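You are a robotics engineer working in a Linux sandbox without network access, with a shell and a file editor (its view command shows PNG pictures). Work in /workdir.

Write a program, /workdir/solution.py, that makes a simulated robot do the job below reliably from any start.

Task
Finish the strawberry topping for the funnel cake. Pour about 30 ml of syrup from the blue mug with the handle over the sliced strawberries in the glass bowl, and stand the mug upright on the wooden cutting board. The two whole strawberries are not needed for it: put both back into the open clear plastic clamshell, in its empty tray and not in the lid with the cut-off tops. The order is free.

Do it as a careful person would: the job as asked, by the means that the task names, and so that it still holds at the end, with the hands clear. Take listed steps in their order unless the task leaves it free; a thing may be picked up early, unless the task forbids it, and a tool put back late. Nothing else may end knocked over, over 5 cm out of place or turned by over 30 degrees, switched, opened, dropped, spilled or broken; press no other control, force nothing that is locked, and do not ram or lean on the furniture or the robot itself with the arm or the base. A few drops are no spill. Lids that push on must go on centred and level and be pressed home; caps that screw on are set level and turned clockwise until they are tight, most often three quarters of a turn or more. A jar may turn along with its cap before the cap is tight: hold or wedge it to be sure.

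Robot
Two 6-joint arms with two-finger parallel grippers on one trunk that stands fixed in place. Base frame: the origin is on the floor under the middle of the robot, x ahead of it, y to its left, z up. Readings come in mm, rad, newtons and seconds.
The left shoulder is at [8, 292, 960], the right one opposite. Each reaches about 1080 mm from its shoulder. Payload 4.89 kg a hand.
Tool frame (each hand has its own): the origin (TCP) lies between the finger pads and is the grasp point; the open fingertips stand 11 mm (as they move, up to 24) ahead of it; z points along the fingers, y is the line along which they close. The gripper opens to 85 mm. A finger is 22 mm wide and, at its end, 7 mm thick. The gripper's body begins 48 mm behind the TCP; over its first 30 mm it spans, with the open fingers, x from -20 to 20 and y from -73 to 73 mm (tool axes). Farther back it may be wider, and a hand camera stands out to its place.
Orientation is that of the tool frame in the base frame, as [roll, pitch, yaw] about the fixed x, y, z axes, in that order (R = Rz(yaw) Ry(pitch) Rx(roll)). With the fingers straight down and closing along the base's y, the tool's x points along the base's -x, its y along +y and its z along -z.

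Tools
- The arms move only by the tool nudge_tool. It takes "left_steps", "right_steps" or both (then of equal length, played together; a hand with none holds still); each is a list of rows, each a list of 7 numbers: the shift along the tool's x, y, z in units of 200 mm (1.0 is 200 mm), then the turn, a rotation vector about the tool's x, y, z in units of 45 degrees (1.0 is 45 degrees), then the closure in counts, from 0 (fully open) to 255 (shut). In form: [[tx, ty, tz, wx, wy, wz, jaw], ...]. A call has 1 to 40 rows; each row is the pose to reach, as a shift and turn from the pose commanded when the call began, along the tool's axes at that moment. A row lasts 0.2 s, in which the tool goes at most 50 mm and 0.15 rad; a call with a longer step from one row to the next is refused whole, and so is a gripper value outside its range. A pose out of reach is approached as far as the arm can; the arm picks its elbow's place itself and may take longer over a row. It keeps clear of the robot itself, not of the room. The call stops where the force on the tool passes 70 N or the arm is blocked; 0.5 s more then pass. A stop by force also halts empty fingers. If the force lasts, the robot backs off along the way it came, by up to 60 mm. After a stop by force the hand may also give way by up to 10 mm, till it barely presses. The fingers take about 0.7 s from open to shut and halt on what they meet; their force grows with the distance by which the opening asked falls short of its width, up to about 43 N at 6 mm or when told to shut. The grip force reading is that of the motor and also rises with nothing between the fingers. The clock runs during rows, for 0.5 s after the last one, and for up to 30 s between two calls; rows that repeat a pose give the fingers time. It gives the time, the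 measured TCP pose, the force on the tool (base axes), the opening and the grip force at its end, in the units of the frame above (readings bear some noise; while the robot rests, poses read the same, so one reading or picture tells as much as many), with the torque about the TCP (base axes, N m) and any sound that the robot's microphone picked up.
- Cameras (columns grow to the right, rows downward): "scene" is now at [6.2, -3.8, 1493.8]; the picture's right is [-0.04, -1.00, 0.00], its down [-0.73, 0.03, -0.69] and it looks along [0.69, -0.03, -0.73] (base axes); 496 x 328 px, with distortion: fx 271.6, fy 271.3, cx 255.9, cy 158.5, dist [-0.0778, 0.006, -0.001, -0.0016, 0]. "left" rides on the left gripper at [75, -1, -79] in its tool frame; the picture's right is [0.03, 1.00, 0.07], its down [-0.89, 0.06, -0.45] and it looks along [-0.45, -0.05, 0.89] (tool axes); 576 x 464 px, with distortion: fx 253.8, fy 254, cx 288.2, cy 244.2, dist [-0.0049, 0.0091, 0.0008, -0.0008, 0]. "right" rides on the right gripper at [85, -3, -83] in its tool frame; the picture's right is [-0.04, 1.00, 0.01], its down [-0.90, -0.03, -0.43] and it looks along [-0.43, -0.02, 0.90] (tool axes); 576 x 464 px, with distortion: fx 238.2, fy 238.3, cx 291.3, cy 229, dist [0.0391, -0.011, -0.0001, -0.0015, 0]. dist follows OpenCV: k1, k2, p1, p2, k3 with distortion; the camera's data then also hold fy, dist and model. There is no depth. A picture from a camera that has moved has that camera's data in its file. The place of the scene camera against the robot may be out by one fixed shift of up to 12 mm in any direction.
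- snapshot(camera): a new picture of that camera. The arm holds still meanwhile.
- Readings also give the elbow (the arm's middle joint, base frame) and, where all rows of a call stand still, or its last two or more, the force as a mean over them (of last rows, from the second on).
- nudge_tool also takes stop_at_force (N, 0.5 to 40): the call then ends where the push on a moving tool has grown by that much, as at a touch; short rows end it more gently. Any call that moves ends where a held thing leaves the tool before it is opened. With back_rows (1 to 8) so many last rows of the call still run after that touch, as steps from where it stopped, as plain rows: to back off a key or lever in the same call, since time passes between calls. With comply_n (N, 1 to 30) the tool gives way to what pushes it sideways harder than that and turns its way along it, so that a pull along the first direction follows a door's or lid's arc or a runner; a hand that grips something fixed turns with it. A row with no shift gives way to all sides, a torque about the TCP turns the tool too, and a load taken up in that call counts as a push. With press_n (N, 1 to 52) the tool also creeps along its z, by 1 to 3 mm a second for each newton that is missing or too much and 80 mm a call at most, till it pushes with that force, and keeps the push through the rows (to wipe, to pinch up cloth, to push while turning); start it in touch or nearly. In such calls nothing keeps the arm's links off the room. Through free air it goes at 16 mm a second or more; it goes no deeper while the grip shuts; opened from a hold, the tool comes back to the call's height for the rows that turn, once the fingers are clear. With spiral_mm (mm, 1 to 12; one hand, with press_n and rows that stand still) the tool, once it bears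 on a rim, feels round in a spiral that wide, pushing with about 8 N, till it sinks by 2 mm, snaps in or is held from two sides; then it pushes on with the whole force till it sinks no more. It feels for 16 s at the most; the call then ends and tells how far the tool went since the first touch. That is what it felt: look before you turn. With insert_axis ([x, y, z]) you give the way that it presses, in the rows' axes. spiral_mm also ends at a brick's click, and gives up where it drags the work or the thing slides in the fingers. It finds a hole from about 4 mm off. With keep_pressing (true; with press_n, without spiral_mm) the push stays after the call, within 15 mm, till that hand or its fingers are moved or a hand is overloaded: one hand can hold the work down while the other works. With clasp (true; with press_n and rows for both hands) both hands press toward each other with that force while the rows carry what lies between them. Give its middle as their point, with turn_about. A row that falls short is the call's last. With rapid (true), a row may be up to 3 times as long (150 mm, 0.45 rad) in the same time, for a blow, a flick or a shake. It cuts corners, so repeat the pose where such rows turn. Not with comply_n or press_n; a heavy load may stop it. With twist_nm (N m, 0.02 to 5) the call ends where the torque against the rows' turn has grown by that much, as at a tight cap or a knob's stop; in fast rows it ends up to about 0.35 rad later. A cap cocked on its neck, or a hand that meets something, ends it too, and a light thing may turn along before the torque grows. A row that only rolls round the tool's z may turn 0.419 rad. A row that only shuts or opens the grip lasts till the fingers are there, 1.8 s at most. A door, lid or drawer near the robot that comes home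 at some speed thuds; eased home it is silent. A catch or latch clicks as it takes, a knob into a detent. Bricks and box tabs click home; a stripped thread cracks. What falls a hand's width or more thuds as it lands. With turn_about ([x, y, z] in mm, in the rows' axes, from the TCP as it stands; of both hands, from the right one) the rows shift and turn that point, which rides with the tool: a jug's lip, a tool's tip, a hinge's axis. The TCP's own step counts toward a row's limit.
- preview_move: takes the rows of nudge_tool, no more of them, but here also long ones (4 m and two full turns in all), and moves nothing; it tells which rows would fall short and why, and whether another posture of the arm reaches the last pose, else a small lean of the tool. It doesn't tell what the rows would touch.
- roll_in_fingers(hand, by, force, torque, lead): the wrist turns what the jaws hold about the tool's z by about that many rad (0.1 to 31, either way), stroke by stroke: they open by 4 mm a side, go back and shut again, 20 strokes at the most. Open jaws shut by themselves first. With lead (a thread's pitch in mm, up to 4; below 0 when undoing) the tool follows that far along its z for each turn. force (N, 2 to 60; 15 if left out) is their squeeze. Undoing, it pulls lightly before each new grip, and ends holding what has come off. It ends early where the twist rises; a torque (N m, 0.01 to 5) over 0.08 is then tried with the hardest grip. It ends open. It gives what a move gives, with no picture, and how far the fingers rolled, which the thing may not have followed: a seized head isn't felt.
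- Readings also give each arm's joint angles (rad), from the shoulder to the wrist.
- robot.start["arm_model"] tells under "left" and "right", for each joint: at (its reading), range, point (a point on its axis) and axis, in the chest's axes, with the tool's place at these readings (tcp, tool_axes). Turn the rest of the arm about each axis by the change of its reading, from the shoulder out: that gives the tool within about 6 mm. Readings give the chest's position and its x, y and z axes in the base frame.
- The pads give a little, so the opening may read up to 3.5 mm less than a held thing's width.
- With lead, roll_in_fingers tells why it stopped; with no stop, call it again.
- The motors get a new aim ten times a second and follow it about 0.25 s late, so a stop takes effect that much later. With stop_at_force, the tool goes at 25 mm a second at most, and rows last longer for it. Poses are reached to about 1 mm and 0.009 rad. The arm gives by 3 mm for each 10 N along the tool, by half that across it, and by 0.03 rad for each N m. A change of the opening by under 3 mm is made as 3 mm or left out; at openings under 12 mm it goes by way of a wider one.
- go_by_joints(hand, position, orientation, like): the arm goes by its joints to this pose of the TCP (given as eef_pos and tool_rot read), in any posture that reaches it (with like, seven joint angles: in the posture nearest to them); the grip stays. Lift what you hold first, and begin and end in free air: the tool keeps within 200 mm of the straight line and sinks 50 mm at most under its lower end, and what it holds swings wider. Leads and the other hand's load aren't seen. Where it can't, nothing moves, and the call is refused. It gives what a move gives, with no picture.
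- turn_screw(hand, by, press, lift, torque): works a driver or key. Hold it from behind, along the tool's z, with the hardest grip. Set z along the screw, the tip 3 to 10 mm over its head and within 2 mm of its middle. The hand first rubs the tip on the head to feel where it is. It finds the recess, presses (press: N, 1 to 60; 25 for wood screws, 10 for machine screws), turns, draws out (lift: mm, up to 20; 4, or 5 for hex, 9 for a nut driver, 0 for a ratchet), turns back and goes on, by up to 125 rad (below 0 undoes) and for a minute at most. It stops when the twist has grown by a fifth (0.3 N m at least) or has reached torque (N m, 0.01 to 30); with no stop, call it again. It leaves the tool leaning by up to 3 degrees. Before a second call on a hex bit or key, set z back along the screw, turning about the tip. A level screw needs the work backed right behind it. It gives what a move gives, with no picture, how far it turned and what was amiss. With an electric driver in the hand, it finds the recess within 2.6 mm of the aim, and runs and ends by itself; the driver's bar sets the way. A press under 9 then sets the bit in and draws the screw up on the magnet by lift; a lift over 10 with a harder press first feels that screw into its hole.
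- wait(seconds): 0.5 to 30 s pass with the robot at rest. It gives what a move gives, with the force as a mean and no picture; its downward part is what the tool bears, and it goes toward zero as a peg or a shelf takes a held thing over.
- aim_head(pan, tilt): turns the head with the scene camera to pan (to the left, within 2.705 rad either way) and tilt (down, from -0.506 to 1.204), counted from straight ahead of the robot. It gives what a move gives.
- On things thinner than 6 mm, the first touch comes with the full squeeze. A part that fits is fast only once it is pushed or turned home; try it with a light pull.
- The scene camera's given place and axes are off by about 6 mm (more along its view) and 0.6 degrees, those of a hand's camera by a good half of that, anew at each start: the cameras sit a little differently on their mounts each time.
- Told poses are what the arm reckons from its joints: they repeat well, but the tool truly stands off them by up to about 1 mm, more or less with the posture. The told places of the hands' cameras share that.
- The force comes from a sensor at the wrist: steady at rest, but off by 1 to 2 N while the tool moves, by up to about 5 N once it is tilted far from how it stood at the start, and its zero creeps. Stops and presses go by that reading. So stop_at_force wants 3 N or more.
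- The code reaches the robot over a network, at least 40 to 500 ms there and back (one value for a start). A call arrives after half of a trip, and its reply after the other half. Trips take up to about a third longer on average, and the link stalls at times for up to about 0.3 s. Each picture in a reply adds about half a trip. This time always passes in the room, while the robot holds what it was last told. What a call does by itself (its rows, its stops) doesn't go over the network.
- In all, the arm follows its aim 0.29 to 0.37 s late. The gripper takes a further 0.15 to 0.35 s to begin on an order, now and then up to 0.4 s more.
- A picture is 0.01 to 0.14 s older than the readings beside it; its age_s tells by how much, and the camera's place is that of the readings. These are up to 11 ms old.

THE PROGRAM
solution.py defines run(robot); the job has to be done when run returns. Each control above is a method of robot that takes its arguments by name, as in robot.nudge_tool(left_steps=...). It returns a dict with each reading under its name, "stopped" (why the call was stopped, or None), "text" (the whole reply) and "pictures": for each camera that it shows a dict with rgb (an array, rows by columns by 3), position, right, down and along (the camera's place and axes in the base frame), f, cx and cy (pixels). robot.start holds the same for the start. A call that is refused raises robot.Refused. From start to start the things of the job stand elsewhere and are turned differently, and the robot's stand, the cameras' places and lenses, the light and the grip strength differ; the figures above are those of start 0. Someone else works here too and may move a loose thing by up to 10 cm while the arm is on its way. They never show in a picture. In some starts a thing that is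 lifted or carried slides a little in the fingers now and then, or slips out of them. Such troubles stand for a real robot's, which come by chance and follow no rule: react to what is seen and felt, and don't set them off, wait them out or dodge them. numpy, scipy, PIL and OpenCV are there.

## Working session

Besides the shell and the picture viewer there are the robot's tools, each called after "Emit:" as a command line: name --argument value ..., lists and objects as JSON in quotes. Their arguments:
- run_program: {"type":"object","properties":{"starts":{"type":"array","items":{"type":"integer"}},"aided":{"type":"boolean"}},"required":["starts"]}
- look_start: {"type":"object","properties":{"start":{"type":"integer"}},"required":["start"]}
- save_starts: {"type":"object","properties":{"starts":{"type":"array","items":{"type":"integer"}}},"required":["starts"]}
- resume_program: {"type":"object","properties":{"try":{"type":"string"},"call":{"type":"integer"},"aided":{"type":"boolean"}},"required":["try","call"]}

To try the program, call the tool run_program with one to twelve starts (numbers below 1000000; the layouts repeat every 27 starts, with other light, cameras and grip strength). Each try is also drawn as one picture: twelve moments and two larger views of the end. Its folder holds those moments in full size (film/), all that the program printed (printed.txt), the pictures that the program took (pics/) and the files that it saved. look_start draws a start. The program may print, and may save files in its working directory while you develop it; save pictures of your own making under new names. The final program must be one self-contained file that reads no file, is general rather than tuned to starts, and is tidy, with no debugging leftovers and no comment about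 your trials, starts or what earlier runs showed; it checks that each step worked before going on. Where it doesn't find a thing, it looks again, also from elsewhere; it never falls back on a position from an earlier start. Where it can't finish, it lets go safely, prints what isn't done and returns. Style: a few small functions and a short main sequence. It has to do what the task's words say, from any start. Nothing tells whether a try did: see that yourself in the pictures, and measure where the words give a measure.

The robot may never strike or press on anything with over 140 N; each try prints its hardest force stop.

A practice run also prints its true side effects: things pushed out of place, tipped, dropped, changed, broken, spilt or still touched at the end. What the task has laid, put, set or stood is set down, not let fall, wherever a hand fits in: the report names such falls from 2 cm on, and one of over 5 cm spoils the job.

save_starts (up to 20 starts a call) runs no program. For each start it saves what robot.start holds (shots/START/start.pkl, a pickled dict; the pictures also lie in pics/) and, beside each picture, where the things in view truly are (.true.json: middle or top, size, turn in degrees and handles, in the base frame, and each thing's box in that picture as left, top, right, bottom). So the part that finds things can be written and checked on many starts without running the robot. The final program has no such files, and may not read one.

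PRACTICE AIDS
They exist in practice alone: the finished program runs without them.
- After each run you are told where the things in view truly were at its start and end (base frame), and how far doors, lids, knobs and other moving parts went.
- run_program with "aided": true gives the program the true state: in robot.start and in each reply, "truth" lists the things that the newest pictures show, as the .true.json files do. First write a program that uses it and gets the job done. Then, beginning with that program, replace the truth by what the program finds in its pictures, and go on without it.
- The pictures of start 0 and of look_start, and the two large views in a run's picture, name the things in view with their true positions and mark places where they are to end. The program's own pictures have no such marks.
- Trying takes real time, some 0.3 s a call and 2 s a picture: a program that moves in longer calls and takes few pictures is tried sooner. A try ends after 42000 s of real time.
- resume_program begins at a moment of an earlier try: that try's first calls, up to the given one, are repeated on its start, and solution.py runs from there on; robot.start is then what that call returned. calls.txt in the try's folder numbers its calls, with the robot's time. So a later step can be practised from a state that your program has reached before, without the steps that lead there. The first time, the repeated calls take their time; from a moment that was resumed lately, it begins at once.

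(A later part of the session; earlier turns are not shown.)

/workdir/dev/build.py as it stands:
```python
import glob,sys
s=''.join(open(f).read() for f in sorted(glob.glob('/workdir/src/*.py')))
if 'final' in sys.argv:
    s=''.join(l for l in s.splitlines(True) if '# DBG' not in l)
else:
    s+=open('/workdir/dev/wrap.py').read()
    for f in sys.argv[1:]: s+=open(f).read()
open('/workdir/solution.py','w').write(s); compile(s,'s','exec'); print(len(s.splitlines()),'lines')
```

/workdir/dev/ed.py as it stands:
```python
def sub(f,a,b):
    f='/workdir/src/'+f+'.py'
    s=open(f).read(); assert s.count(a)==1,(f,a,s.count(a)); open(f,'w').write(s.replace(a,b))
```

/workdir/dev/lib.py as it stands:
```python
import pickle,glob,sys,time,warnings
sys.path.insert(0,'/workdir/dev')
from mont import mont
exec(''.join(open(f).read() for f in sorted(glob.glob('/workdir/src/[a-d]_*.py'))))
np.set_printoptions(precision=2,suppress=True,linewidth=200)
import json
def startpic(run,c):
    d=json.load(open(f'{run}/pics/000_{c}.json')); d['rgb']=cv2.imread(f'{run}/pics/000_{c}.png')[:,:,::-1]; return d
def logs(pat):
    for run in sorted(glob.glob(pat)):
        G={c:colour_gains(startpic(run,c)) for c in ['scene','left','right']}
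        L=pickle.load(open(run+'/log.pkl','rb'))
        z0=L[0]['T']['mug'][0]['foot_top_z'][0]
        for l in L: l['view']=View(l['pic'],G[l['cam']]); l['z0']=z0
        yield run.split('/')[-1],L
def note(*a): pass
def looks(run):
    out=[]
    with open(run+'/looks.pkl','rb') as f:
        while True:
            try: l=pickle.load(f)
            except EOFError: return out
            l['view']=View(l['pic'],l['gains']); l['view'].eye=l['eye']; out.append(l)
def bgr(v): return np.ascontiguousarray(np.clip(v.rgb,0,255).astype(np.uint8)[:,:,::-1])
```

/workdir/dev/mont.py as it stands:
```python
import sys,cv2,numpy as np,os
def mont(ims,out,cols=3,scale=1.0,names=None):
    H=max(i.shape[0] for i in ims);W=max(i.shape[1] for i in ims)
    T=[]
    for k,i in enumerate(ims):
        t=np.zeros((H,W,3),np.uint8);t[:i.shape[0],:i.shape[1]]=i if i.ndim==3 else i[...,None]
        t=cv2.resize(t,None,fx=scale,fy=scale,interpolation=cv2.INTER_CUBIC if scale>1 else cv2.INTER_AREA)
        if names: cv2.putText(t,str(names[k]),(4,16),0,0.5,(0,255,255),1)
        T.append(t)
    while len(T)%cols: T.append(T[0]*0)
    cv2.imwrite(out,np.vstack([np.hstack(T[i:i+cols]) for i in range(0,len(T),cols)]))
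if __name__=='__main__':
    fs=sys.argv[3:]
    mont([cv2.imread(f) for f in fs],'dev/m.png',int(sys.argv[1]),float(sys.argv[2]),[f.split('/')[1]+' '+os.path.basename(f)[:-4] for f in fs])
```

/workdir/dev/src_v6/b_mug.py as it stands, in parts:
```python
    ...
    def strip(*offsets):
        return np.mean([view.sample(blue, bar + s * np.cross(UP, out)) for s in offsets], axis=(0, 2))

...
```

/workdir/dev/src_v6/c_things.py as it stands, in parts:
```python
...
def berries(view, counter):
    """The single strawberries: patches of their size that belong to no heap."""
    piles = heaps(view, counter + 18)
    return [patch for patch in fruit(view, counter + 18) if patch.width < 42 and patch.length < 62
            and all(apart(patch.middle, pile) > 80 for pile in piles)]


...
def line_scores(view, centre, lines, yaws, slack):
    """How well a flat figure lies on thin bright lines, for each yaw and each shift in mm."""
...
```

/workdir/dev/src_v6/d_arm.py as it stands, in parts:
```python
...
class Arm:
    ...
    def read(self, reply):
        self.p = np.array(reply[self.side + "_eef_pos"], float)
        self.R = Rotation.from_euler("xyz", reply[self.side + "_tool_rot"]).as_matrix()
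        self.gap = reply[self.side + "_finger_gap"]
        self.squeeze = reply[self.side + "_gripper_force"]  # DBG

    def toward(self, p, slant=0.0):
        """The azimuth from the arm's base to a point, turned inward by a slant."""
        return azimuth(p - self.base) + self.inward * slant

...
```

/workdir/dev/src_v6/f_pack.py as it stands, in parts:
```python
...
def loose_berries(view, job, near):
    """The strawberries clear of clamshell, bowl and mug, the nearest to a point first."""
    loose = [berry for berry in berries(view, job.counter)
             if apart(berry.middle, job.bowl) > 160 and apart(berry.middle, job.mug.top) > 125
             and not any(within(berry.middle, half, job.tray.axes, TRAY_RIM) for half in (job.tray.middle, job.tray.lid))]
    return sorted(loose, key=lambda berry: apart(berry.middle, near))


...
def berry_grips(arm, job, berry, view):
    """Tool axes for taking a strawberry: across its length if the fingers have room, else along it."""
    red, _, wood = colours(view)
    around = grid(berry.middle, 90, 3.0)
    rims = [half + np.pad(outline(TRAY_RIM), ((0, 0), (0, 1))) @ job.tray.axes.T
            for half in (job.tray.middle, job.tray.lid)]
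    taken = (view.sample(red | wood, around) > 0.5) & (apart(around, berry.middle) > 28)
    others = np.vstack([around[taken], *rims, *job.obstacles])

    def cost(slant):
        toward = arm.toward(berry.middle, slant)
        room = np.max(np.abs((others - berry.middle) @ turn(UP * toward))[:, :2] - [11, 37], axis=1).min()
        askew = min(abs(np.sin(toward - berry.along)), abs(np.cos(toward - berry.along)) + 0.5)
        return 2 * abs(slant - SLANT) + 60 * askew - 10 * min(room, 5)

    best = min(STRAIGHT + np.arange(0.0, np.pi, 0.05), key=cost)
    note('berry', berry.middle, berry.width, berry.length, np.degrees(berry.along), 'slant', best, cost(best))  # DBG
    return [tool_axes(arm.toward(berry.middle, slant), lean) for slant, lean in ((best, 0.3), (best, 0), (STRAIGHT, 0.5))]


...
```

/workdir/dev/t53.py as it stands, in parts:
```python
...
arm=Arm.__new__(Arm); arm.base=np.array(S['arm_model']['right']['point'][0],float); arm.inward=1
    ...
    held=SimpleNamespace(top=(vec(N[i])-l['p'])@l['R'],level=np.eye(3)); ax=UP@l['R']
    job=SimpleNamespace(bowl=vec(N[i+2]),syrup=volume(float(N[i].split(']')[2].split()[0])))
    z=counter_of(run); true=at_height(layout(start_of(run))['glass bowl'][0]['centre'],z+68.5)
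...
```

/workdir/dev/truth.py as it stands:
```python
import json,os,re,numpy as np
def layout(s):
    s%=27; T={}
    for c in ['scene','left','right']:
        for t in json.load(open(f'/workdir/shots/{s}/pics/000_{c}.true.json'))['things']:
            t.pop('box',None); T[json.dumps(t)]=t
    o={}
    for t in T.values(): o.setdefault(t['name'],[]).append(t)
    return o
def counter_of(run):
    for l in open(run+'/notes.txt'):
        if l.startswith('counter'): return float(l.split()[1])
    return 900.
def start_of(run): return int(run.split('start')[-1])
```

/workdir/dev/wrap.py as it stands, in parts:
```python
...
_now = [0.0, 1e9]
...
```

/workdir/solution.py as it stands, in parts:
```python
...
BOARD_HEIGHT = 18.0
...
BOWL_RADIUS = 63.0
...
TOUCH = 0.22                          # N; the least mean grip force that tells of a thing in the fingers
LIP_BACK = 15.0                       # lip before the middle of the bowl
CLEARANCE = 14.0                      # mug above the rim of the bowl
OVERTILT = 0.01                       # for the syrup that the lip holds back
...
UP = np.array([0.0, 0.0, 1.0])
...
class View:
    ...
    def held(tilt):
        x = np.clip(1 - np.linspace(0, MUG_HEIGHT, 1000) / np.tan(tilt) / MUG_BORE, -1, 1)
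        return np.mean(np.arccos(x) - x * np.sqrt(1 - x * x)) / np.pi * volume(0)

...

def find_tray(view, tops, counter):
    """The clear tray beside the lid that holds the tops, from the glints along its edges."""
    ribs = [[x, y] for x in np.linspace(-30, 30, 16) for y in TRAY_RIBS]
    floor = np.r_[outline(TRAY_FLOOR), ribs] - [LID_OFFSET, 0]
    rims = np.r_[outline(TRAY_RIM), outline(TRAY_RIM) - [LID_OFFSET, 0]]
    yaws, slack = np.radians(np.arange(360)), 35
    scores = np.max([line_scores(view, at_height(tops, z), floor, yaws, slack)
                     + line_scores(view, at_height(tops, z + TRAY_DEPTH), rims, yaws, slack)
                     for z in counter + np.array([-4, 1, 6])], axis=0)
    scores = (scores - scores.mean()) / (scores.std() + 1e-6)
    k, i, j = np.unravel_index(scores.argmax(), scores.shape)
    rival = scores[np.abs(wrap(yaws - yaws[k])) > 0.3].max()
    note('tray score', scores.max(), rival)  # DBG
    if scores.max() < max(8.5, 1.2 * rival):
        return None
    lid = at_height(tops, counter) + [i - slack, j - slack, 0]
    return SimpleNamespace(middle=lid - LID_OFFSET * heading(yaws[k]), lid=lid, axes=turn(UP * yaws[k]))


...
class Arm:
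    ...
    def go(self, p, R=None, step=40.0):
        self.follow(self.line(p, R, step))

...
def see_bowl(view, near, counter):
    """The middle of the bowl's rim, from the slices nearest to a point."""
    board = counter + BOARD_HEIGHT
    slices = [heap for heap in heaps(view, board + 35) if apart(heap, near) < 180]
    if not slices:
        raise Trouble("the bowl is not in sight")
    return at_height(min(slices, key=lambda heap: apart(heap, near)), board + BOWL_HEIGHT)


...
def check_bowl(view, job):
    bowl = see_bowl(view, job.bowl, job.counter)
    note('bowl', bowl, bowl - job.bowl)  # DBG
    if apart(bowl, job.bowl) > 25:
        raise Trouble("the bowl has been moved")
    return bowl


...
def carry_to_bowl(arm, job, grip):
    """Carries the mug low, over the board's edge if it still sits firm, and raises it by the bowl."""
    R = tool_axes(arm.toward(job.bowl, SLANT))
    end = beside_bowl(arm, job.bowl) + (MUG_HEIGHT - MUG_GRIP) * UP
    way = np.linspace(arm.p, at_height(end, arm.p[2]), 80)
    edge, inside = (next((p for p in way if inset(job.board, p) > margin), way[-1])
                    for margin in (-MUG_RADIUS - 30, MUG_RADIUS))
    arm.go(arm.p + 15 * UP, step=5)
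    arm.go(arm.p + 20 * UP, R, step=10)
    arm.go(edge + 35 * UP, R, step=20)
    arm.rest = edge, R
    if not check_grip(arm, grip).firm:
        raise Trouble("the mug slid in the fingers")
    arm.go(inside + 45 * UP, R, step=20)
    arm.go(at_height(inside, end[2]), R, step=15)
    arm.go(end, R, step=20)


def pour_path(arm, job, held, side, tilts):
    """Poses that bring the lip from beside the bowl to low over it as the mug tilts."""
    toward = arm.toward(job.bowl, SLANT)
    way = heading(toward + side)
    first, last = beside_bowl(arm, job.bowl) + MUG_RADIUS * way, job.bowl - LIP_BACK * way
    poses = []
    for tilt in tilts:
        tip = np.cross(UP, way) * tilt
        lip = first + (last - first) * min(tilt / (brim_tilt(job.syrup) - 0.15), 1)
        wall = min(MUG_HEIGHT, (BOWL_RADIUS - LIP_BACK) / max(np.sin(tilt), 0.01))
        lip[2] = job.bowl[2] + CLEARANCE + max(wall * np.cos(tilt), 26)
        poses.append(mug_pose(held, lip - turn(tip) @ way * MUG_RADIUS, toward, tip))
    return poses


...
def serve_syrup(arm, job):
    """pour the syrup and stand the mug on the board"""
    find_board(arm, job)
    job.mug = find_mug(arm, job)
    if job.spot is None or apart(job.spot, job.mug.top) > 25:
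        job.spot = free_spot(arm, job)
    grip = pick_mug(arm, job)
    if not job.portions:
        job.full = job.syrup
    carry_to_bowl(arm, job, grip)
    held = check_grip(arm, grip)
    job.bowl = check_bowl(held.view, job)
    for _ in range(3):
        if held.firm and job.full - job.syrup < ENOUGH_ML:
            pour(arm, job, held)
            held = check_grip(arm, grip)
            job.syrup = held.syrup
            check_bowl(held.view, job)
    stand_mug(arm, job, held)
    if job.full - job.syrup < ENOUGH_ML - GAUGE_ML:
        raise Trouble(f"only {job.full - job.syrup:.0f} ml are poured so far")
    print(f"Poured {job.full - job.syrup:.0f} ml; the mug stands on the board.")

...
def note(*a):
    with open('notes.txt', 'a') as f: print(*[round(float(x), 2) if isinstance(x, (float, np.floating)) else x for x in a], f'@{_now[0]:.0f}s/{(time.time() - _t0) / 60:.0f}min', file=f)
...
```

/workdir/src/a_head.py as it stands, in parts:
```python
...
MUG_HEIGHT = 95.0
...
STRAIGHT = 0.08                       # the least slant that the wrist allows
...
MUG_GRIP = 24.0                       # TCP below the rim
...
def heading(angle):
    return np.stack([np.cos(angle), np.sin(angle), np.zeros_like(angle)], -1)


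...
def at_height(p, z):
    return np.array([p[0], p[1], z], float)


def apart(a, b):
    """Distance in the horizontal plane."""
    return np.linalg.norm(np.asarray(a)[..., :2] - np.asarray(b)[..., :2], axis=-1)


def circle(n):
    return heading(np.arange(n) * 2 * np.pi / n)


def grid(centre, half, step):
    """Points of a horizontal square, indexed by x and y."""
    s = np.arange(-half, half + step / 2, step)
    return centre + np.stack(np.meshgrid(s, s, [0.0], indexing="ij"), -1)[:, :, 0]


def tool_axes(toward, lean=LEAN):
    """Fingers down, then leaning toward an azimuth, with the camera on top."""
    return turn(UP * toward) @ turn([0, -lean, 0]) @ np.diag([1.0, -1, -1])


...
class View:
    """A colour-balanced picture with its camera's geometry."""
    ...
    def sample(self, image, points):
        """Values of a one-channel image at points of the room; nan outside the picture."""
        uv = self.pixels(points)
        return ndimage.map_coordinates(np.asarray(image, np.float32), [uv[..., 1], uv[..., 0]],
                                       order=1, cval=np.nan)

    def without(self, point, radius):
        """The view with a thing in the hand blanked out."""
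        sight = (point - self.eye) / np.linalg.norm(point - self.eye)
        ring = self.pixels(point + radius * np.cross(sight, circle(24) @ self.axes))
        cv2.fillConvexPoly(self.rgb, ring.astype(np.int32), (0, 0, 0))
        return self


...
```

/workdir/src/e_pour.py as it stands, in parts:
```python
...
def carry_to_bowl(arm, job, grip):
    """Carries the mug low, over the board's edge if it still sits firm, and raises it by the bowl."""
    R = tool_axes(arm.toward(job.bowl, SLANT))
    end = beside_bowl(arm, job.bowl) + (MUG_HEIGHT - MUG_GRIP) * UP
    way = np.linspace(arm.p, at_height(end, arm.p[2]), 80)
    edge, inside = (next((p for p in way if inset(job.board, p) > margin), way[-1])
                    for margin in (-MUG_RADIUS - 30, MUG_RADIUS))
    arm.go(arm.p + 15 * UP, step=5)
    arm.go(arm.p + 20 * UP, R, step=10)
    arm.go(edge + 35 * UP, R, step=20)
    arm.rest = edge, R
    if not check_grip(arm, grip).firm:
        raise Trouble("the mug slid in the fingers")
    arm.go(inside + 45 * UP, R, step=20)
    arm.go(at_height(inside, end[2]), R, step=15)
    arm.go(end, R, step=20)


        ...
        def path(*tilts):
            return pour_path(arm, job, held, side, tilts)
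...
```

```bash
cd /workdir && python3 dev/t53.py 'runs/0[12]5*' 2>&1 | cut -c1-70; python3 - <<'EOF'
import sys; sys.path.insert(0,'dev')
from lib import *
from truth import *
vec=lambda l: np.array(l.split('[')[1].split(']')[0].split(),float)
for run in sorted(glob.glob('runs/027*')):
    N=open(run+'/notes.txt').read().splitlines()
    i=[i for i,l in enumerate(N) if l.startswith('bowl [')][0]
    print(run, vec(N[i])[:2]-layout(start_of(run))['glass bowl'][0]['centre'][:2], N[i-1])
EOF
```

```text
015_start111 bowl err [-1.   5.8 -0.5] mug 4 hand 24 lip [ 8.87 -5.62 
015_start114 bowl err [-1.   2.6 -0.5] mug 7 hand 23 lip [ 8.12 -9.53 
015_start116 bowl err [-0.6  2.8 -0.5] mug 6 hand 23 lip [ 8.4  -9.37 
015_start122 bowl err [ 2.1  4.7 -0.5] mug 7 hand 23 lip [12.26 -6.41 
015_start123 bowl err [ 0.2  2.7 -0.5] mug 7 hand 26 lip [ 8.83 -9.72 
015_start124 bowl err [-3.6  6.8 -0.5] mug 3 hand 25 lip [ 6.23 -4.7  
015_start54 bowl err [-3.7  6.6 -0.5] mug 3 hand 24 lip [ 5.8  -4.96 3
015_start61 bowl err [-0.1  1.  -0.5] mug 8 hand 23 lip [  9.68 -10.6 
015_start64 bowl err [-5.2  6.8 -0.5] mug 2 hand 27 lip [ 4.94 -4.13 3
015_start66 bowl err [-1.1  3.8 -0.5] mug 5 hand 23 lip [ 7.46 -8.6  4
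015_start67 bowl err [ 1.3  0.9 -0.5] mug 9 hand 25 lip [ 10.74 -10.78
015_start82 bowl err [ 2.9  2.2 -0.5] mug 9 hand 22 lip [12.86 -9.22 3
025_start189 bowl err [-3.8  6.9 -0.5] mug 3 hand 25 lip [ 5.73 -4.68 
025_start190 bowl err [-3.1  2.9 -0.5] mug 6 hand 23 lip [ 6.82 -8.41 
025_start191 bowl err [-4.4  3.4 -0.5] mug 5 hand 23 lip [ 4.01 -8.97 
025_start193 bowl err [ 0.2  8.1 -0.5] mug 3 hand 25 lip [ 7.98 -4.85 
025_start195 bowl err [-5.1  5.5 -0.5] mug 4 hand 24 lip [ 4.07 -6.57 
025_start196 bowl err [-3.   4.1 -0.5] mug 4 hand 24 lip [ 6.76 -7.38 
025_start197 bowl err [-2.6  6.4 -0.5] mug 3 hand 25 lip [ 6.47 -5.74 
025_start198 bowl err [-1.9  2.6 -0.5] mug 6 hand 21 lip [ 6.41 -9.89 
025_start199 bowl err [-1.1 -2.1 -0.5] mug 10 hand 23 lip [  9.1  -13.
025_start202 bowl err [-0.7  6.7 -0.5] mug 5 hand 25 lip [ 8.99 -5.07 
025_start204 bowl err [-2.5  3.8 -0.5] mug 5 hand 24 lip [ 6.18 -8.62 
025_start205 bowl err [-3.5  5.  -0.5] mug 4 hand 25 lip [ 6.33 -6.54 
runs/027_start189 [-1.5  8.6] grip [-0.1  0.3 -0.1] -0.18 ml 116.35 @60s/1min
runs/027_start190 [-2.   3.5] grip [-0.1 -0.   0.7] -0.24 ml 120.67 @77s/1min
runs/027_start191 [-1.2  9.1] grip [ 0.1 -0.2 -0. ] -0.01 ml 141.51 @64s/1min
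runs/027_start193 [3.4 6.8] grip [ 0.3 -0.2  0.3] 0.24 ml 130.05 @61s/1min
runs/027_start195 [-2.7  8.5] grip [-0.2  0.1  0.2] -0.11 ml 139.51 @74s/1min
runs/027_start196 [-2.3  5.1] grip [-0.  -0.1  0. ] -0.2 ml 163.25 @58s/1min
runs/027_start197 [-1.4  7.5] grip [0.1 0.  0.3] -0.4 ml 149.74 @56s/1min
runs/027_start198 [2.1 3.9] grip [-0.4  0.3 -0. ] -0.29 ml 138.34 @62s/1min
```

```bash
cd /workdir && cat > dev/t54.py <<'EOF'
from lib import *
from truth import *
vec=lambda l: np.array(l.split('[')[1].split(']')[0].split(),float)
B=[]
for run in sorted(glob.glob('runs/0[123][0-9]*')):
    if run[5:8] not in ('015','025','027','028','029','030','031'): continue
    N=open(run+'/notes.txt').read().splitlines(); L=looks(run); n=0
    true=np.array(layout(start_of(run))['glass bowl'][0]['centre'],float)
    for i,l in enumerate(N):
        if l.startswith('LOOK'): k=int(l.split()[1])
        if l.startswith('fit_mug'): top=(vec(l)-L[k]['p'])@L[k]['R']
        if l.startswith('bowl ['):
            B.append(dict(run=run[5:],n=n,k=k,pic=L[k]['pic'],gains=L[k]['gains'],eye=L[k]['eye'],heap=vec(l),true=true,mug=L[k]['p']+L[k]['R']@top)); n+=1
pickle.dump(B,open('dev/bowls.pkl','wb')); print(len(B))
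EOF
python3 dev/t54.py; cat > dev/t55.py <<'EOF'
from lib import *
B=pickle.load(open('dev/bowls.pkl','rb'))
def V(d):
    v=View(d['pic'],d['gains']); v.eye=d['eye']; return v.without(d['mug'],39)
if __name__=='__main__':
  for n in (0,1):
    for r in (60,61,62,63):
        E=[]
        for d in B:
            if d['n']!=n: continue
            s=line_scores(V(d),d['heap'],r*circle(180)[:,:2],[0.],20)[0]
            E.append((d['heap'][:2]+np.unravel_index(s.argmax(),s.shape)-20-d['true'][:2]))
        E=np.array(E); print(n,r,len(E),np.median(E,0),np.sort(np.linalg.norm(E,axis=1))[[len(E)//2,-6,-3,-2,-1]],flush=True)
  ims=[]
  for d in [d for d in B if d['n']==0][-18:]:
    v=V(d); g=grid(at_height(d['true'],d['heap'][2]),85,0.66)[::-1,::-1]
    ims.append(np.ascontiguousarray(np.stack([np.nan_to_num(v.sample(v.rgb[...,c],g)) for c in (2,1,0)],-1).clip(0,255).astype(np.uint8)))
  mont(ims,'dev/m.png',6,1.0,['']*18)
EOF
python3 dev/t55.py
```

```text
154
0 60 75 [0.9 0.8] [1.58 3.02 5.77 6.33 7.34]
0 61 75 [2.  1.8] [ 4.38  7.63 10.23 11.99 12.46]
0 62 75 [2.9 3.5] [4.55 6.47 6.88 6.9  7.65]
0 63 75 [3.2 4.5] [5.46 6.63 7.08 7.15 8.03]
1 60 37 [-3.3  0. ] [ 4.59  7.22  7.47  7.91 15.18]
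1 61 37 [-5.3  0.4] [ 6.01  8.3  10.12 10.7  31.71]
1 62 37 [-6.3 -0.3] [ 6.82  8.78 11.76 12.35 15.34]
1 63 37 [-6.8 -1.3] [ 8.    9.11 10.1  10.65 16.29]
```

View /workdir/dev/m.png

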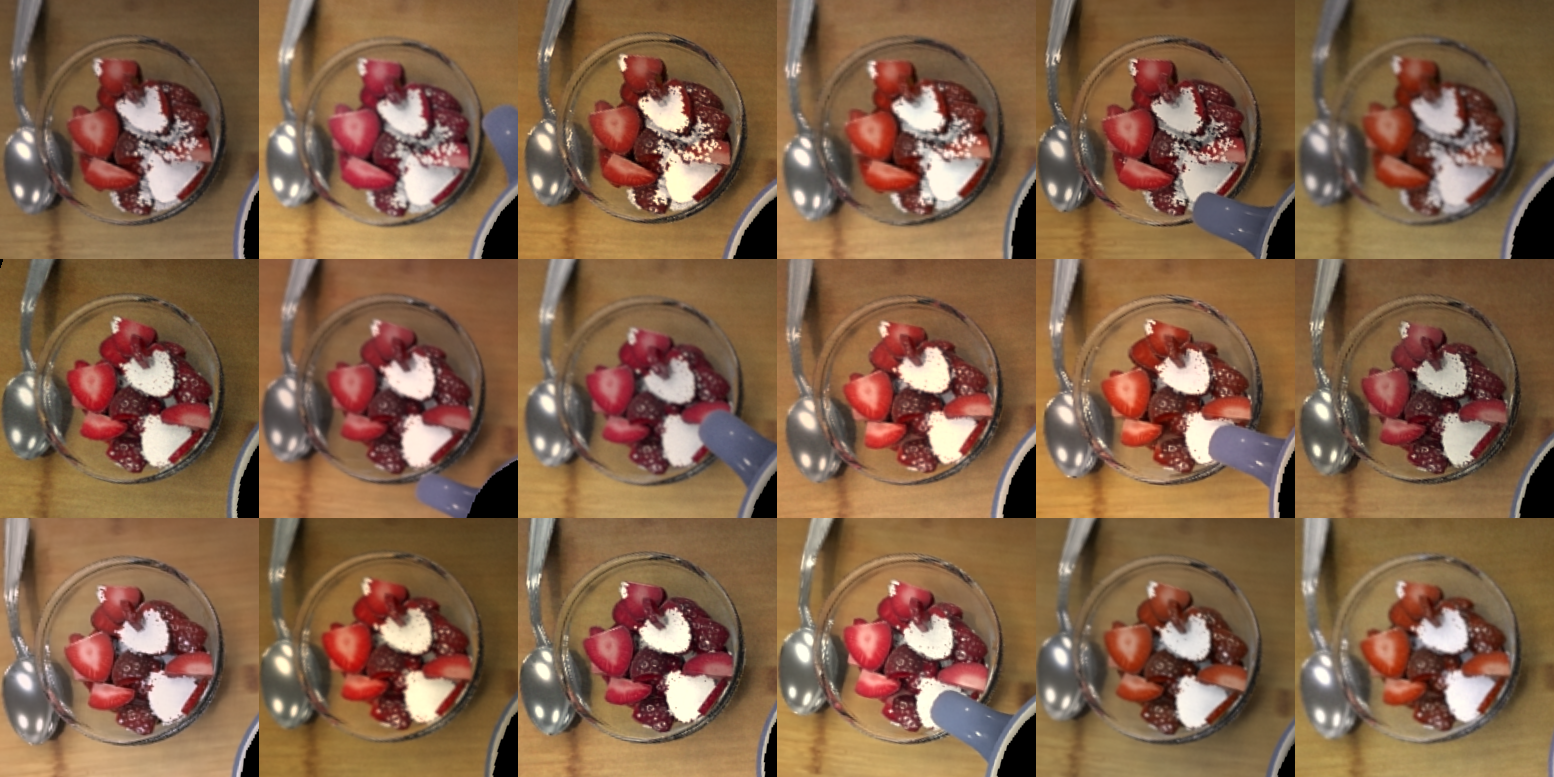

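```bash
cd /workdir && cat > dev/t56.py <<'EOF'
from t55 import *
Rs=(57,58,59,60,61,62,63,64)
for n in (0,2):
    S=[({r:line_scores(V(d),d['heap'],r*circle(180)[:,:2],[0.],20)[0] for r in Rs},d) for d in B if d['n']==n]
    for name,f in (('d61',lambda s:-s[61]),('d62',lambda s:-s[62]),('d63',lambda s:-s[63]),('b59',lambda s:s[59]),('b60',lambda s:s[60]),('b60-d62',lambda s:s[60]-s[62]),('b60-d63',lambda s:s[60]-s[63]),('b59-d62',lambda s:s[59]-s[62])):
        E=np.array([d['heap'][:2]+np.unravel_index(f(s).argmax(),(41,41))-20-d['true'][:2] for s,d in S])
        print(n,name,len(E),np.median(E,0),np.sort(np.linalg.norm(E,axis=1))[[len(E)//2,-6,-3,-2,-1]],flush=True)
EOF
time python3 dev/t56.py
```

```text
0 d61 75 [-2.8 -4.1] [4.98 6.53 6.89 7.09 7.75]
0 d62 75 [-2.9 -3.9] [4.92 7.08 7.2  7.95 8.77]
0 d63 75 [-0.2  0. ] [1.2  6.29 7.63 9.14 9.36]
0 b59 75 [-0.1  1.3] [1.89 3.6  5.4  6.2  6.2 ]
0 b60 75 [0.9 0.8] [1.58 3.02 5.77 6.33 7.34]
0 b60-d62 75 [0.8 0.8] [1.43 2.7  3.   3.02 5.24]
0 b60-d63 75 [0.8 0.7] [1.28 2.6  3.09 3.44 7.34]
0 b59-d62 75 [0.3 0.7] [1.46 4.63 5.2  6.2  7.18]
2 d61 36 [-2.75 -3.4 ] [4.74 5.85 6.58 6.81 8.02]
2 d62 36 [-2.8 -3.4] [4.95 6.16 7.05 7.22 9.35]
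2 d63 36 [0.1  0.45] [1.12 2.33 4.52 4.9  6.59]
2 b59 36 [-0.25  1.55] [2.13 4.16 4.4  5.06 5.08]
2 b60 36 [1.15 1.  ] [ 1.73  3.32  8.68  8.91 28.85]
2 b60-d62 36 [0.35 1.1 ] [1.65 2.44 3.42 4.2  5.  ]
2 b60-d63 36 [0.6 0.6] [1.49 2.44 3.14 4.05 8.91]
2 b59-d62 36 [-0.25  1.2 ] [1.66 3.76 4.21 5.   5.1 ]
real	2m15.173s
user	2m10.904s
sys	0m4.431s
```

```bash
cd /workdir && python3 - <<'EOF'
import pickle,numpy as np
np.set_printoptions(precision=1,suppress=True)
B=pickle.load(open('dev/bowls.pkl','rb'))
for n in (0,1,2):
    E=np.array([d['heap'][:2]-d['true'][:2] for d in B if d['n']==n]); print(n,E.mean(0),np.sort(np.linalg.norm(E,axis=1))[-8:])
EOF
grep -h "^bowl \[" runs/031*/notes.txt runs/030*/notes.txt runs/025*/notes.txt | awk -F'[][]' '{split($4,a," "); print sqrt(a[1]^2+a[2]^2)}' | sort -n | tail -5; sed -n '/^camera error/,$p' runs/031_start220/notes.txt | grep -E "grip|TROUBLE|fit_mug" | cut -c1-120;  sed -n '/^camera error/,$p' runs/031_start224/notes.txt | grep -E "grip|TROUBLE" | cut -c1-120; python3 dev/t52.py 'runs/031*' | cut -c1-150
```

```text
0 [-1.4  5.2] [ 8.8  8.9  8.9  9.   9.1  9.2 10.  16. ]
1 [-1.2 -3.7] [ 9.7  9.7  9.9 10.6 11.2 14.  15.2 15.4]
2 [6.  4.9] [11.9 12.2 12.3 12.3 12.4 12.8 14.2 16.4]
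16.6589
17
17.0135
17.2012
17.8045
fit_mug [ 536.4 -266.   987.8] [ 0.6 -0.2] 54.94 120 118 @193s/30min
fit_mug [ 537.1 -266.   987.8] [0.4 0.1] 54.58 81 120 @198s/30min
fit_mug [ 537.  -265.8  987.7] [0.3 0.1] 54.51 79 120 @201s/31min
fit_mug [ 574.8 -285.5 1022.4] [ 1.  -0.3] 54.12 90 117 @208s/32min
grip [-0.2 -0.7  0.4] 0.21 ml 126.74 @208s/32min
fit_mug [ 718.3 -354.4 1045.8] [2.3 0.4] 55.88 96 118 @214s/34min
grip [-10.7  -0.7  21.5] 1.39 ml 121.28 @214s/34min
fit_mug [ 707.5 -345.  1005.3] [ 0.2 -0.3] 55.29 120 113 @224s/35min
TROUBLE only 2 ml are poured so far @224s/35min
fit_mug [ 707.4 -344.5 1005.8] [ 0.1 -0.2] 54.96 117 113 @238s/38min
fit_mug [ 707.6 -344.8 1005.3] [ 0.3 -0.3] 54.88 120 116 @240s/38min
fit_mug [ 707.3 -345.2 1005.1] [ 0.5 -0.3] 54.1 82 118 @245s/39min
fit_mug [ 707.8 -345.4 1005.1] [ 0.4 -0.3] 54.13 90 119 @247s/40min
fit_mug [ 708.1 -345.9 1039.9] [ 0.7 -0.4] 54.07 87 116 @251s/41min
grip [-0.1 -0.  -0.1] -0.01 ml 126.87 @251s/41min
fit_mug [ 713.9 -359.3 1067.6] [ 0.6 -0.2] 53.92 83 118 @254s/41min
grip [-0.3  0.2  0.1] 0.11 ml 127.35 @254s/41min
fit_mug [ 714.4 -352.2 1069.1] [1.1 0.8] 62.78 90 118 @272s/58min
grip [0.3 0.3 2.5] 0.8 ml 99.87 @272s/58min
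fit_mug [ 709.8 -343.4 1005.5] [ 0.2 -0.4] 63.04 120 115 @283s/66min
grip [-11.2   0.1  13.2] 1.1 ml 129.58 @253s/40min
TROUBLE the mug slid in the fingers @253s/40min
grip [-0.2  0.4  0.7] 0.16 ml 131.31 @302s/49min
grip [-0.3 -0.2  0.3] 0.0 ml 130.61 @308s/50min
grip [-0.6  0.2  2.9] 1.09 ml 96.99 @327s/68min
031_start219 0 gauge 33.4 side 1.01 tilt 63.1 pose err ml 1.7 axis ml [-0.8 -0.8  0.2 -1.2 -4.4] [53.97, 54.0, 53.85, 53.99] @222s/36min ['@226s/38min
031_start220 0 gauge 27.0 side 1.01 tilt 63.2 pose err ml -2.7 axis ml [-2.9 -2.6 -1.7 -0.4 -1.9] [54.1, 54.13, 54.07, 53.92] @259s/43min ['@263s/45mi
031_start224 36 gauge 33.5 side 1.01 tilt 62.6 pose err ml 0.1 axis ml [-1.5 -1.1 -0.7 -0.9  3.4] [53.14, 53.01, 52.64, 52.87] @313s/52min ['@318s/55m
031_start229 0 gauge 28.9 side 1.01 tilt 67.3 pose err ml 0.2 axis ml [-0.6 -0.6 -0.7 -1.4  0.5] [60.75, 60.73, 60.85, 61.02] @251s/40min ['@256s/43mi
031_start230 0 gauge 31.6 side 1.01 tilt 60.8 pose err ml 1.5 axis ml [-1.  -0.6 -2.3 -1.4  0.1] [50.0, 50.13, 50.29, 50.25] @263s/44min ['@268s/46min
031_start231 0 gauge 31.9 side 1.01 tilt 67.2 pose err ml 1.4 axis ml [1.6 1.6 1.5 1.  1.5] [60.67, 60.68, 60.9, 61.35] @205s/32min ['@209s/34min', '@
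031_start232 0 gauge 29.1 side 1.01 tilt 61.8 pose err ml 2.5 axis ml [-1.8 -1.8 -0.3 -1.7 -5.2] [51.7, 51.69, 51.71, 51.68] @234s/36min ['@238s/38min
031_start243 0 gauge 28.9 side 1.01 tilt 60.7 pose err ml -0.2 axis ml [-2.1 -2.1 -2.2 -1.8 -1.3] [50.01, 49.78, 49.79, 50.06] @241s/40min ['@246s/42m
031_start244 0 gauge 32.2 side 1.01 tilt 67.3 pose err ml -3.1 axis ml [ 0.2  0.2 -0.3  0.4  1.3] [60.83, 60.85, 60.88, 60.28] @280s/44min ['@285s/47m
031_start245 0 gauge 27.9 side 1.01 tilt 67.8 pose err ml -2.0 axis ml [-0.7 -0.7  0.  -0.4  1.6] [61.56, 61.46, 61.64, 61.48] @293s/48min ['@298s/51m
031_start248 0 gauge 34.1 side 1.01 tilt 65.9 pose err ml 0.3 axis ml [-0.5 -0.7 -0.8 -2.1 -0.4] [58.48, 58.72, 58.94, 59.11] @250s/39min ['@255s/42mi
031_start253 0 gauge 30.7 side 1.01 tilt 64.7 pose err ml 1.9 axis ml [ 1.1  1.1  0.9 -3.9 -9.1] [56.71, 56.64, 56.59, 56.51] @236s/39min ['@241s/41mi
```

```bash
cd /workdir && cat > dev/e3.py <<'EOF'
import sys; sys.path.insert(0,'dev')
from ed import sub
sub('a_head','LIP_BACK = 15.0','LIP_BACK = 10.0')
sub('a_head','CLEARANCE = 14.0','CLEARANCE = 16.0')
sub('e_pour','max(wall * np.cos(tilt), 26)','max(wall * np.cos(tilt), 24)')
sub('e_pour','arm.go(edge + 35 * UP, R, step=20)','arm.go(edge + (BOARD_HEIGHT + 30) * UP, R, step=20)')
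sub('e_pour','arm.go(inside + 45 * UP, R, step=20)','arm.go(at_height(inside, arm.p[2]), R, step=20)')
sub('e_pour','    job.bowl = check_bowl(held.view, job)\n','    job.bowl = glass_rim(held.view, check_bowl(held.view, job))\n')
sub('e_pour','''    """The middle of the bowl's rim, from the slices nearest to a point."""''','''    """Roughly the middle of the bowl's rim, from the slices nearest to a point."""''')
sub('c_things','''def find_tray(view, tops, counter):''','''def glass_rim(view, near):
    """The middle of the bowl's rim, which shows as a bright ring inside a dark one."""
    slack = 20
    inner, outer = (line_scores(view, near, radius * circle(180)[:, :2], [0.0], slack)[0]
                    for radius in (BOWL_RADIUS - 3, BOWL_RADIUS - 1))
    i, j = np.unravel_index((inner - outer).argmax(), inner.shape)
    note('rim', near + [i - slack, j - slack, 0])  # DBG
    return near + [i - slack, j - slack, 0]


def find_tray(view, tops, counter):''')
EOF
python3 dev/e3.py; sed 's/bowl=vec(N\[i+2\])/bowl=at_height(layout(start_of(run))["glass bowl"][0]["centre"],counter_of(run)+68)/' dev/t53.py > dev/t57.py; python3 dev/t57.py 'runs/031*'; python3 dev/build.py final; python3 -m pyflakes solution.py; python3 -m pycodestyle --max-line-length=120 solution.py | head; awk 'length>120{print FILENAME": "FNR": "length}' solution.py; grep -n -B3 "^# -----" solution.py | cut -c1-70
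```

```text
031_start219 bowl err [ 0.   0.  -0.5] mug 10 hand 26 lip [ 6.16 -7.98 42.41] lowest -1
031_start220 bowl err [ 0.   0.  -0.5] mug 11 hand 27 lip [ 4.78 -9.07 42.24] lowest -0
031_start224 bowl err [ 0.   0.  -0.5] mug 10 hand 26 lip [ 5.6  -8.44 43.02] lowest -1
031_start229 bowl err [ 0.   0.  -0.5] mug 12 hand 25 lip [ 6.11 -8.29 39.45] lowest 3
031_start230 bowl err [ 0.   0.  -0.5] mug 10 hand 28 lip [ 6.41 -7.79 45.11] lowest -1
031_start231 bowl err [ 0.   0.  -0.5] mug 11 hand 25 lip [ 5.35 -8.6  39.52] lowest 3
031_start232 bowl err [ 0.   0.  -0.5] mug 10 hand 27 lip [ 6.04 -7.96 44.04] lowest -1
031_start243 bowl err [ 0.   0.  -0.5] mug 10 hand 28 lip [ 5.92 -8.1  45.26] lowest -1
031_start244 bowl err [ 0.   0.  -0.5] mug 11 hand 25 lip [ 6.25 -7.92 39.54] lowest 3
031_start245 bowl err [ 0.   0.  -0.5] mug 11 hand 24 lip [ 5.23 -8.65 39.53] lowest 4
031_start248 bowl err [ 0.   0.  -0.5] mug 11 hand 24 lip [ 5.18 -8.86 39.46] lowest 1
031_start253 bowl err [ 0.   0.  -0.5] mug 11 hand 28 lip [ 6.48 -7.8  40.53] lowest 0
982 lines
solution.py: 801: 122
solution.py: 834: 122
56-    """A step did not work out."""
57-
58-
59:# ---------------------------------------------------------------- 
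--
98-    return turn(UP * toward) @ turn([0, -lean, 0]) @ np.diag([1.0, 
99-
100-
101:# ----------------------------------------------------------------
--
155-    return np.median(rgb.mean(1, keepdims=True) / rgb, axis=0)
156-
157-
158:# ----------------------------------------------------------------
--
267-    return azimuth(out[score.argmax(), 0])
268-
269-
270:# ----------------------------------------------------------------
--
388-    return np.all(np.abs((points - middle) @ axes)[..., :2] < half
389-
390-
391:# ----------------------------------------------------------------
--
499-
500-
501-
502:# ----------------------------------------------------------------
--
581-    job.mug = find_mug(arm, job)
582-
583-
584:# ----------------------------------------------------------------
--
748-        raise Trouble(f"only {job.full - job.syrup:.0f} ml are pou
749-    print(f"Poured {job.full - job.syrup:.0f} ml; the mug stands o
750-
751:# ----------------------------------------------------------------
--
938-    print("Both strawberries lie in the tray.")
939-
940-
941:# ----------------------------------------------------------------
python3.13: No module named pyflakes
python3.13: No module named pycodestyle
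```

```bash
cd /workdir && cat > dev/e4.py <<'EOF'
import sys; sys.path.insert(0,'dev')
from ed import sub
sub('a_head','''LIP_BACK = 10.0''','''HOVER = 23.0                          # mug above what it is carried over
LIP_BACK = 10.0''')
sub('e_pour','''    arm.go(arm.p + 15 * UP, step=5)
    arm.go(arm.p + 20 * UP, R, step=10)
    arm.go(edge + (BOARD_HEIGHT + 30) * UP, R, step=20)
''','''    arm.go(arm.p + HOVER * UP, step=5)
    arm.go(edge + HOVER * UP, R, step=20)
''')
sub('e_pour','''    arm.go(at_height(inside, arm.p[2]), R, step=20)
    arm.go(at_height(inside, end[2]), R, step=15)
    arm.go(end, R, step=20)
''','''    low = job.counter + BOARD_HEIGHT + HOVER + MUG_HEIGHT - MUG_GRIP
    for p in (at_height(edge, low), at_height(inside, low), at_height(inside, end[2]), end):
        arm.go(p, R, step=17)
''')
sub('f_pack','''    loose = [berry for berry in berries(view, job.counter)''','''    halves = job.tray.middle, job.tray.lid
    loose = [berry for berry in berries(view, job.counter)''')
sub('f_pack','''for half in (job.tray.middle, job.tray.lid))]
    return sorted''','''for half in halves)]
    return sorted''')
sub('f_pack','''    return [tool_axes(arm.toward(berry.middle, slant), lean) for slant, lean in ((best, 0.3), (best, 0), (STRAIGHT, 0.5))]''','''    return [tool_axes(arm.toward(berry.middle, slant), lean)
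            for slant, lean in ((best, 0.3), (best, 0), (STRAIGHT, 0.5))]''')
import glob
for f in sorted(glob.glob('src/*.py')):
    s=open(f).read().strip('\n'); open(f,'w').write(s+('\n' if 'f_pack' in f else '\n\n\n'))
EOF
python3 dev/e4.py; python3 - <<'EOF'
import sys; sys.path.insert(0,'dev')
from lib import *
from truth import *
import re
# turn of the hand between pick and carry, and teaspoon's distance from the way
for run in sorted(glob.glob('runs/031*')+glob.glob('runs/030*')):
    N=open(run+'/notes.txt').read().splitlines(); L=looks(run)
    c=[i for i,l in enumerate(N) if l.startswith('right jaw [0]')][0]
    k=int([l for l in N[c:] if l.startswith('LOOK')][0].split()[1])
    a,b=L[k],L[k+1]
    T=layout(start_of(run)); o=[]
    way=np.linspace(a['p'],b['p'],30)
    for name in ('teaspoon','sugar dish'):
        if name in T:
            t=T[name][0]; pts=np.array(t['centre'])+np.linspace(-1,1,20)[:,None]*heading(np.radians(t['yaw']))*(70 if name=='teaspoon' else 0)
            o.append((name,round(apart(way[:,None],pts).min()),round(apart(way[0],pts).min())))
    print(run[5:],'turn %.0f'%np.degrees(Rotation.from_matrix(b['R']@a['R'].T).as_rotvec()[2]),'way %.0f'%apart(a['p'],b['p']),o)
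EOF
```

```text
030_start216 turn 19 way 113 []
030_start217 turn 27 way 104 []
030_start218 turn -31 way 134 []
030_start220 turn -112 way 41 []
030_start221 turn 54 way 96 []
030_start222 turn 31 way 128 []
030_start223 turn 14 way 89 []
030_start224 turn 61 way 56 []
030_start225 turn 33 way 115 []
030_start226 turn -6 way 69 []
030_start227 turn -93 way 31 []
030_start228 turn -59 way 148 []
031_start219 turn 28 way 104 [('teaspoon', 89, 90)]
031_start220 turn -112 way 44 []
031_start224 turn 61 way 55 []
031_start229 turn 32 way 118 []
031_start230 turn -65 way 83 []
031_start231 turn 31 way 123 []
031_start232 turn -7 way 36 []
031_start243 turn 18 way 117 []
031_start244 turn 28 way 110 []
031_start245 turn -32 way 129 []
031_start248 turn 54 way 97 []
031_start253 turn -8 way 76 []
```

```bash
cd /workdir && cat > dev/x7.py <<'EOF'

def pack_berries(arm, job):
    """(skipped)"""
    _now[1] = 190
def feel_counter(arm, spot):
    return [t['foot_top_z'][0] for t in arm.robot.start['truth'] if t['name'] == 'mug'][0]
def pour(arm, job, held):
    true = [t['centre'] for t in arm.robot.start['truth'] if t['name'] == 'glass bowl'][0]
    print('RIM ERR', (job.bowl - true)[:2])
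    arm.robot.aim_head(pan=2.5, tilt=-0.3)
    raise Enough
EOF
python3 dev/build.py dev/x7.py
```

```text
1050 lines
```

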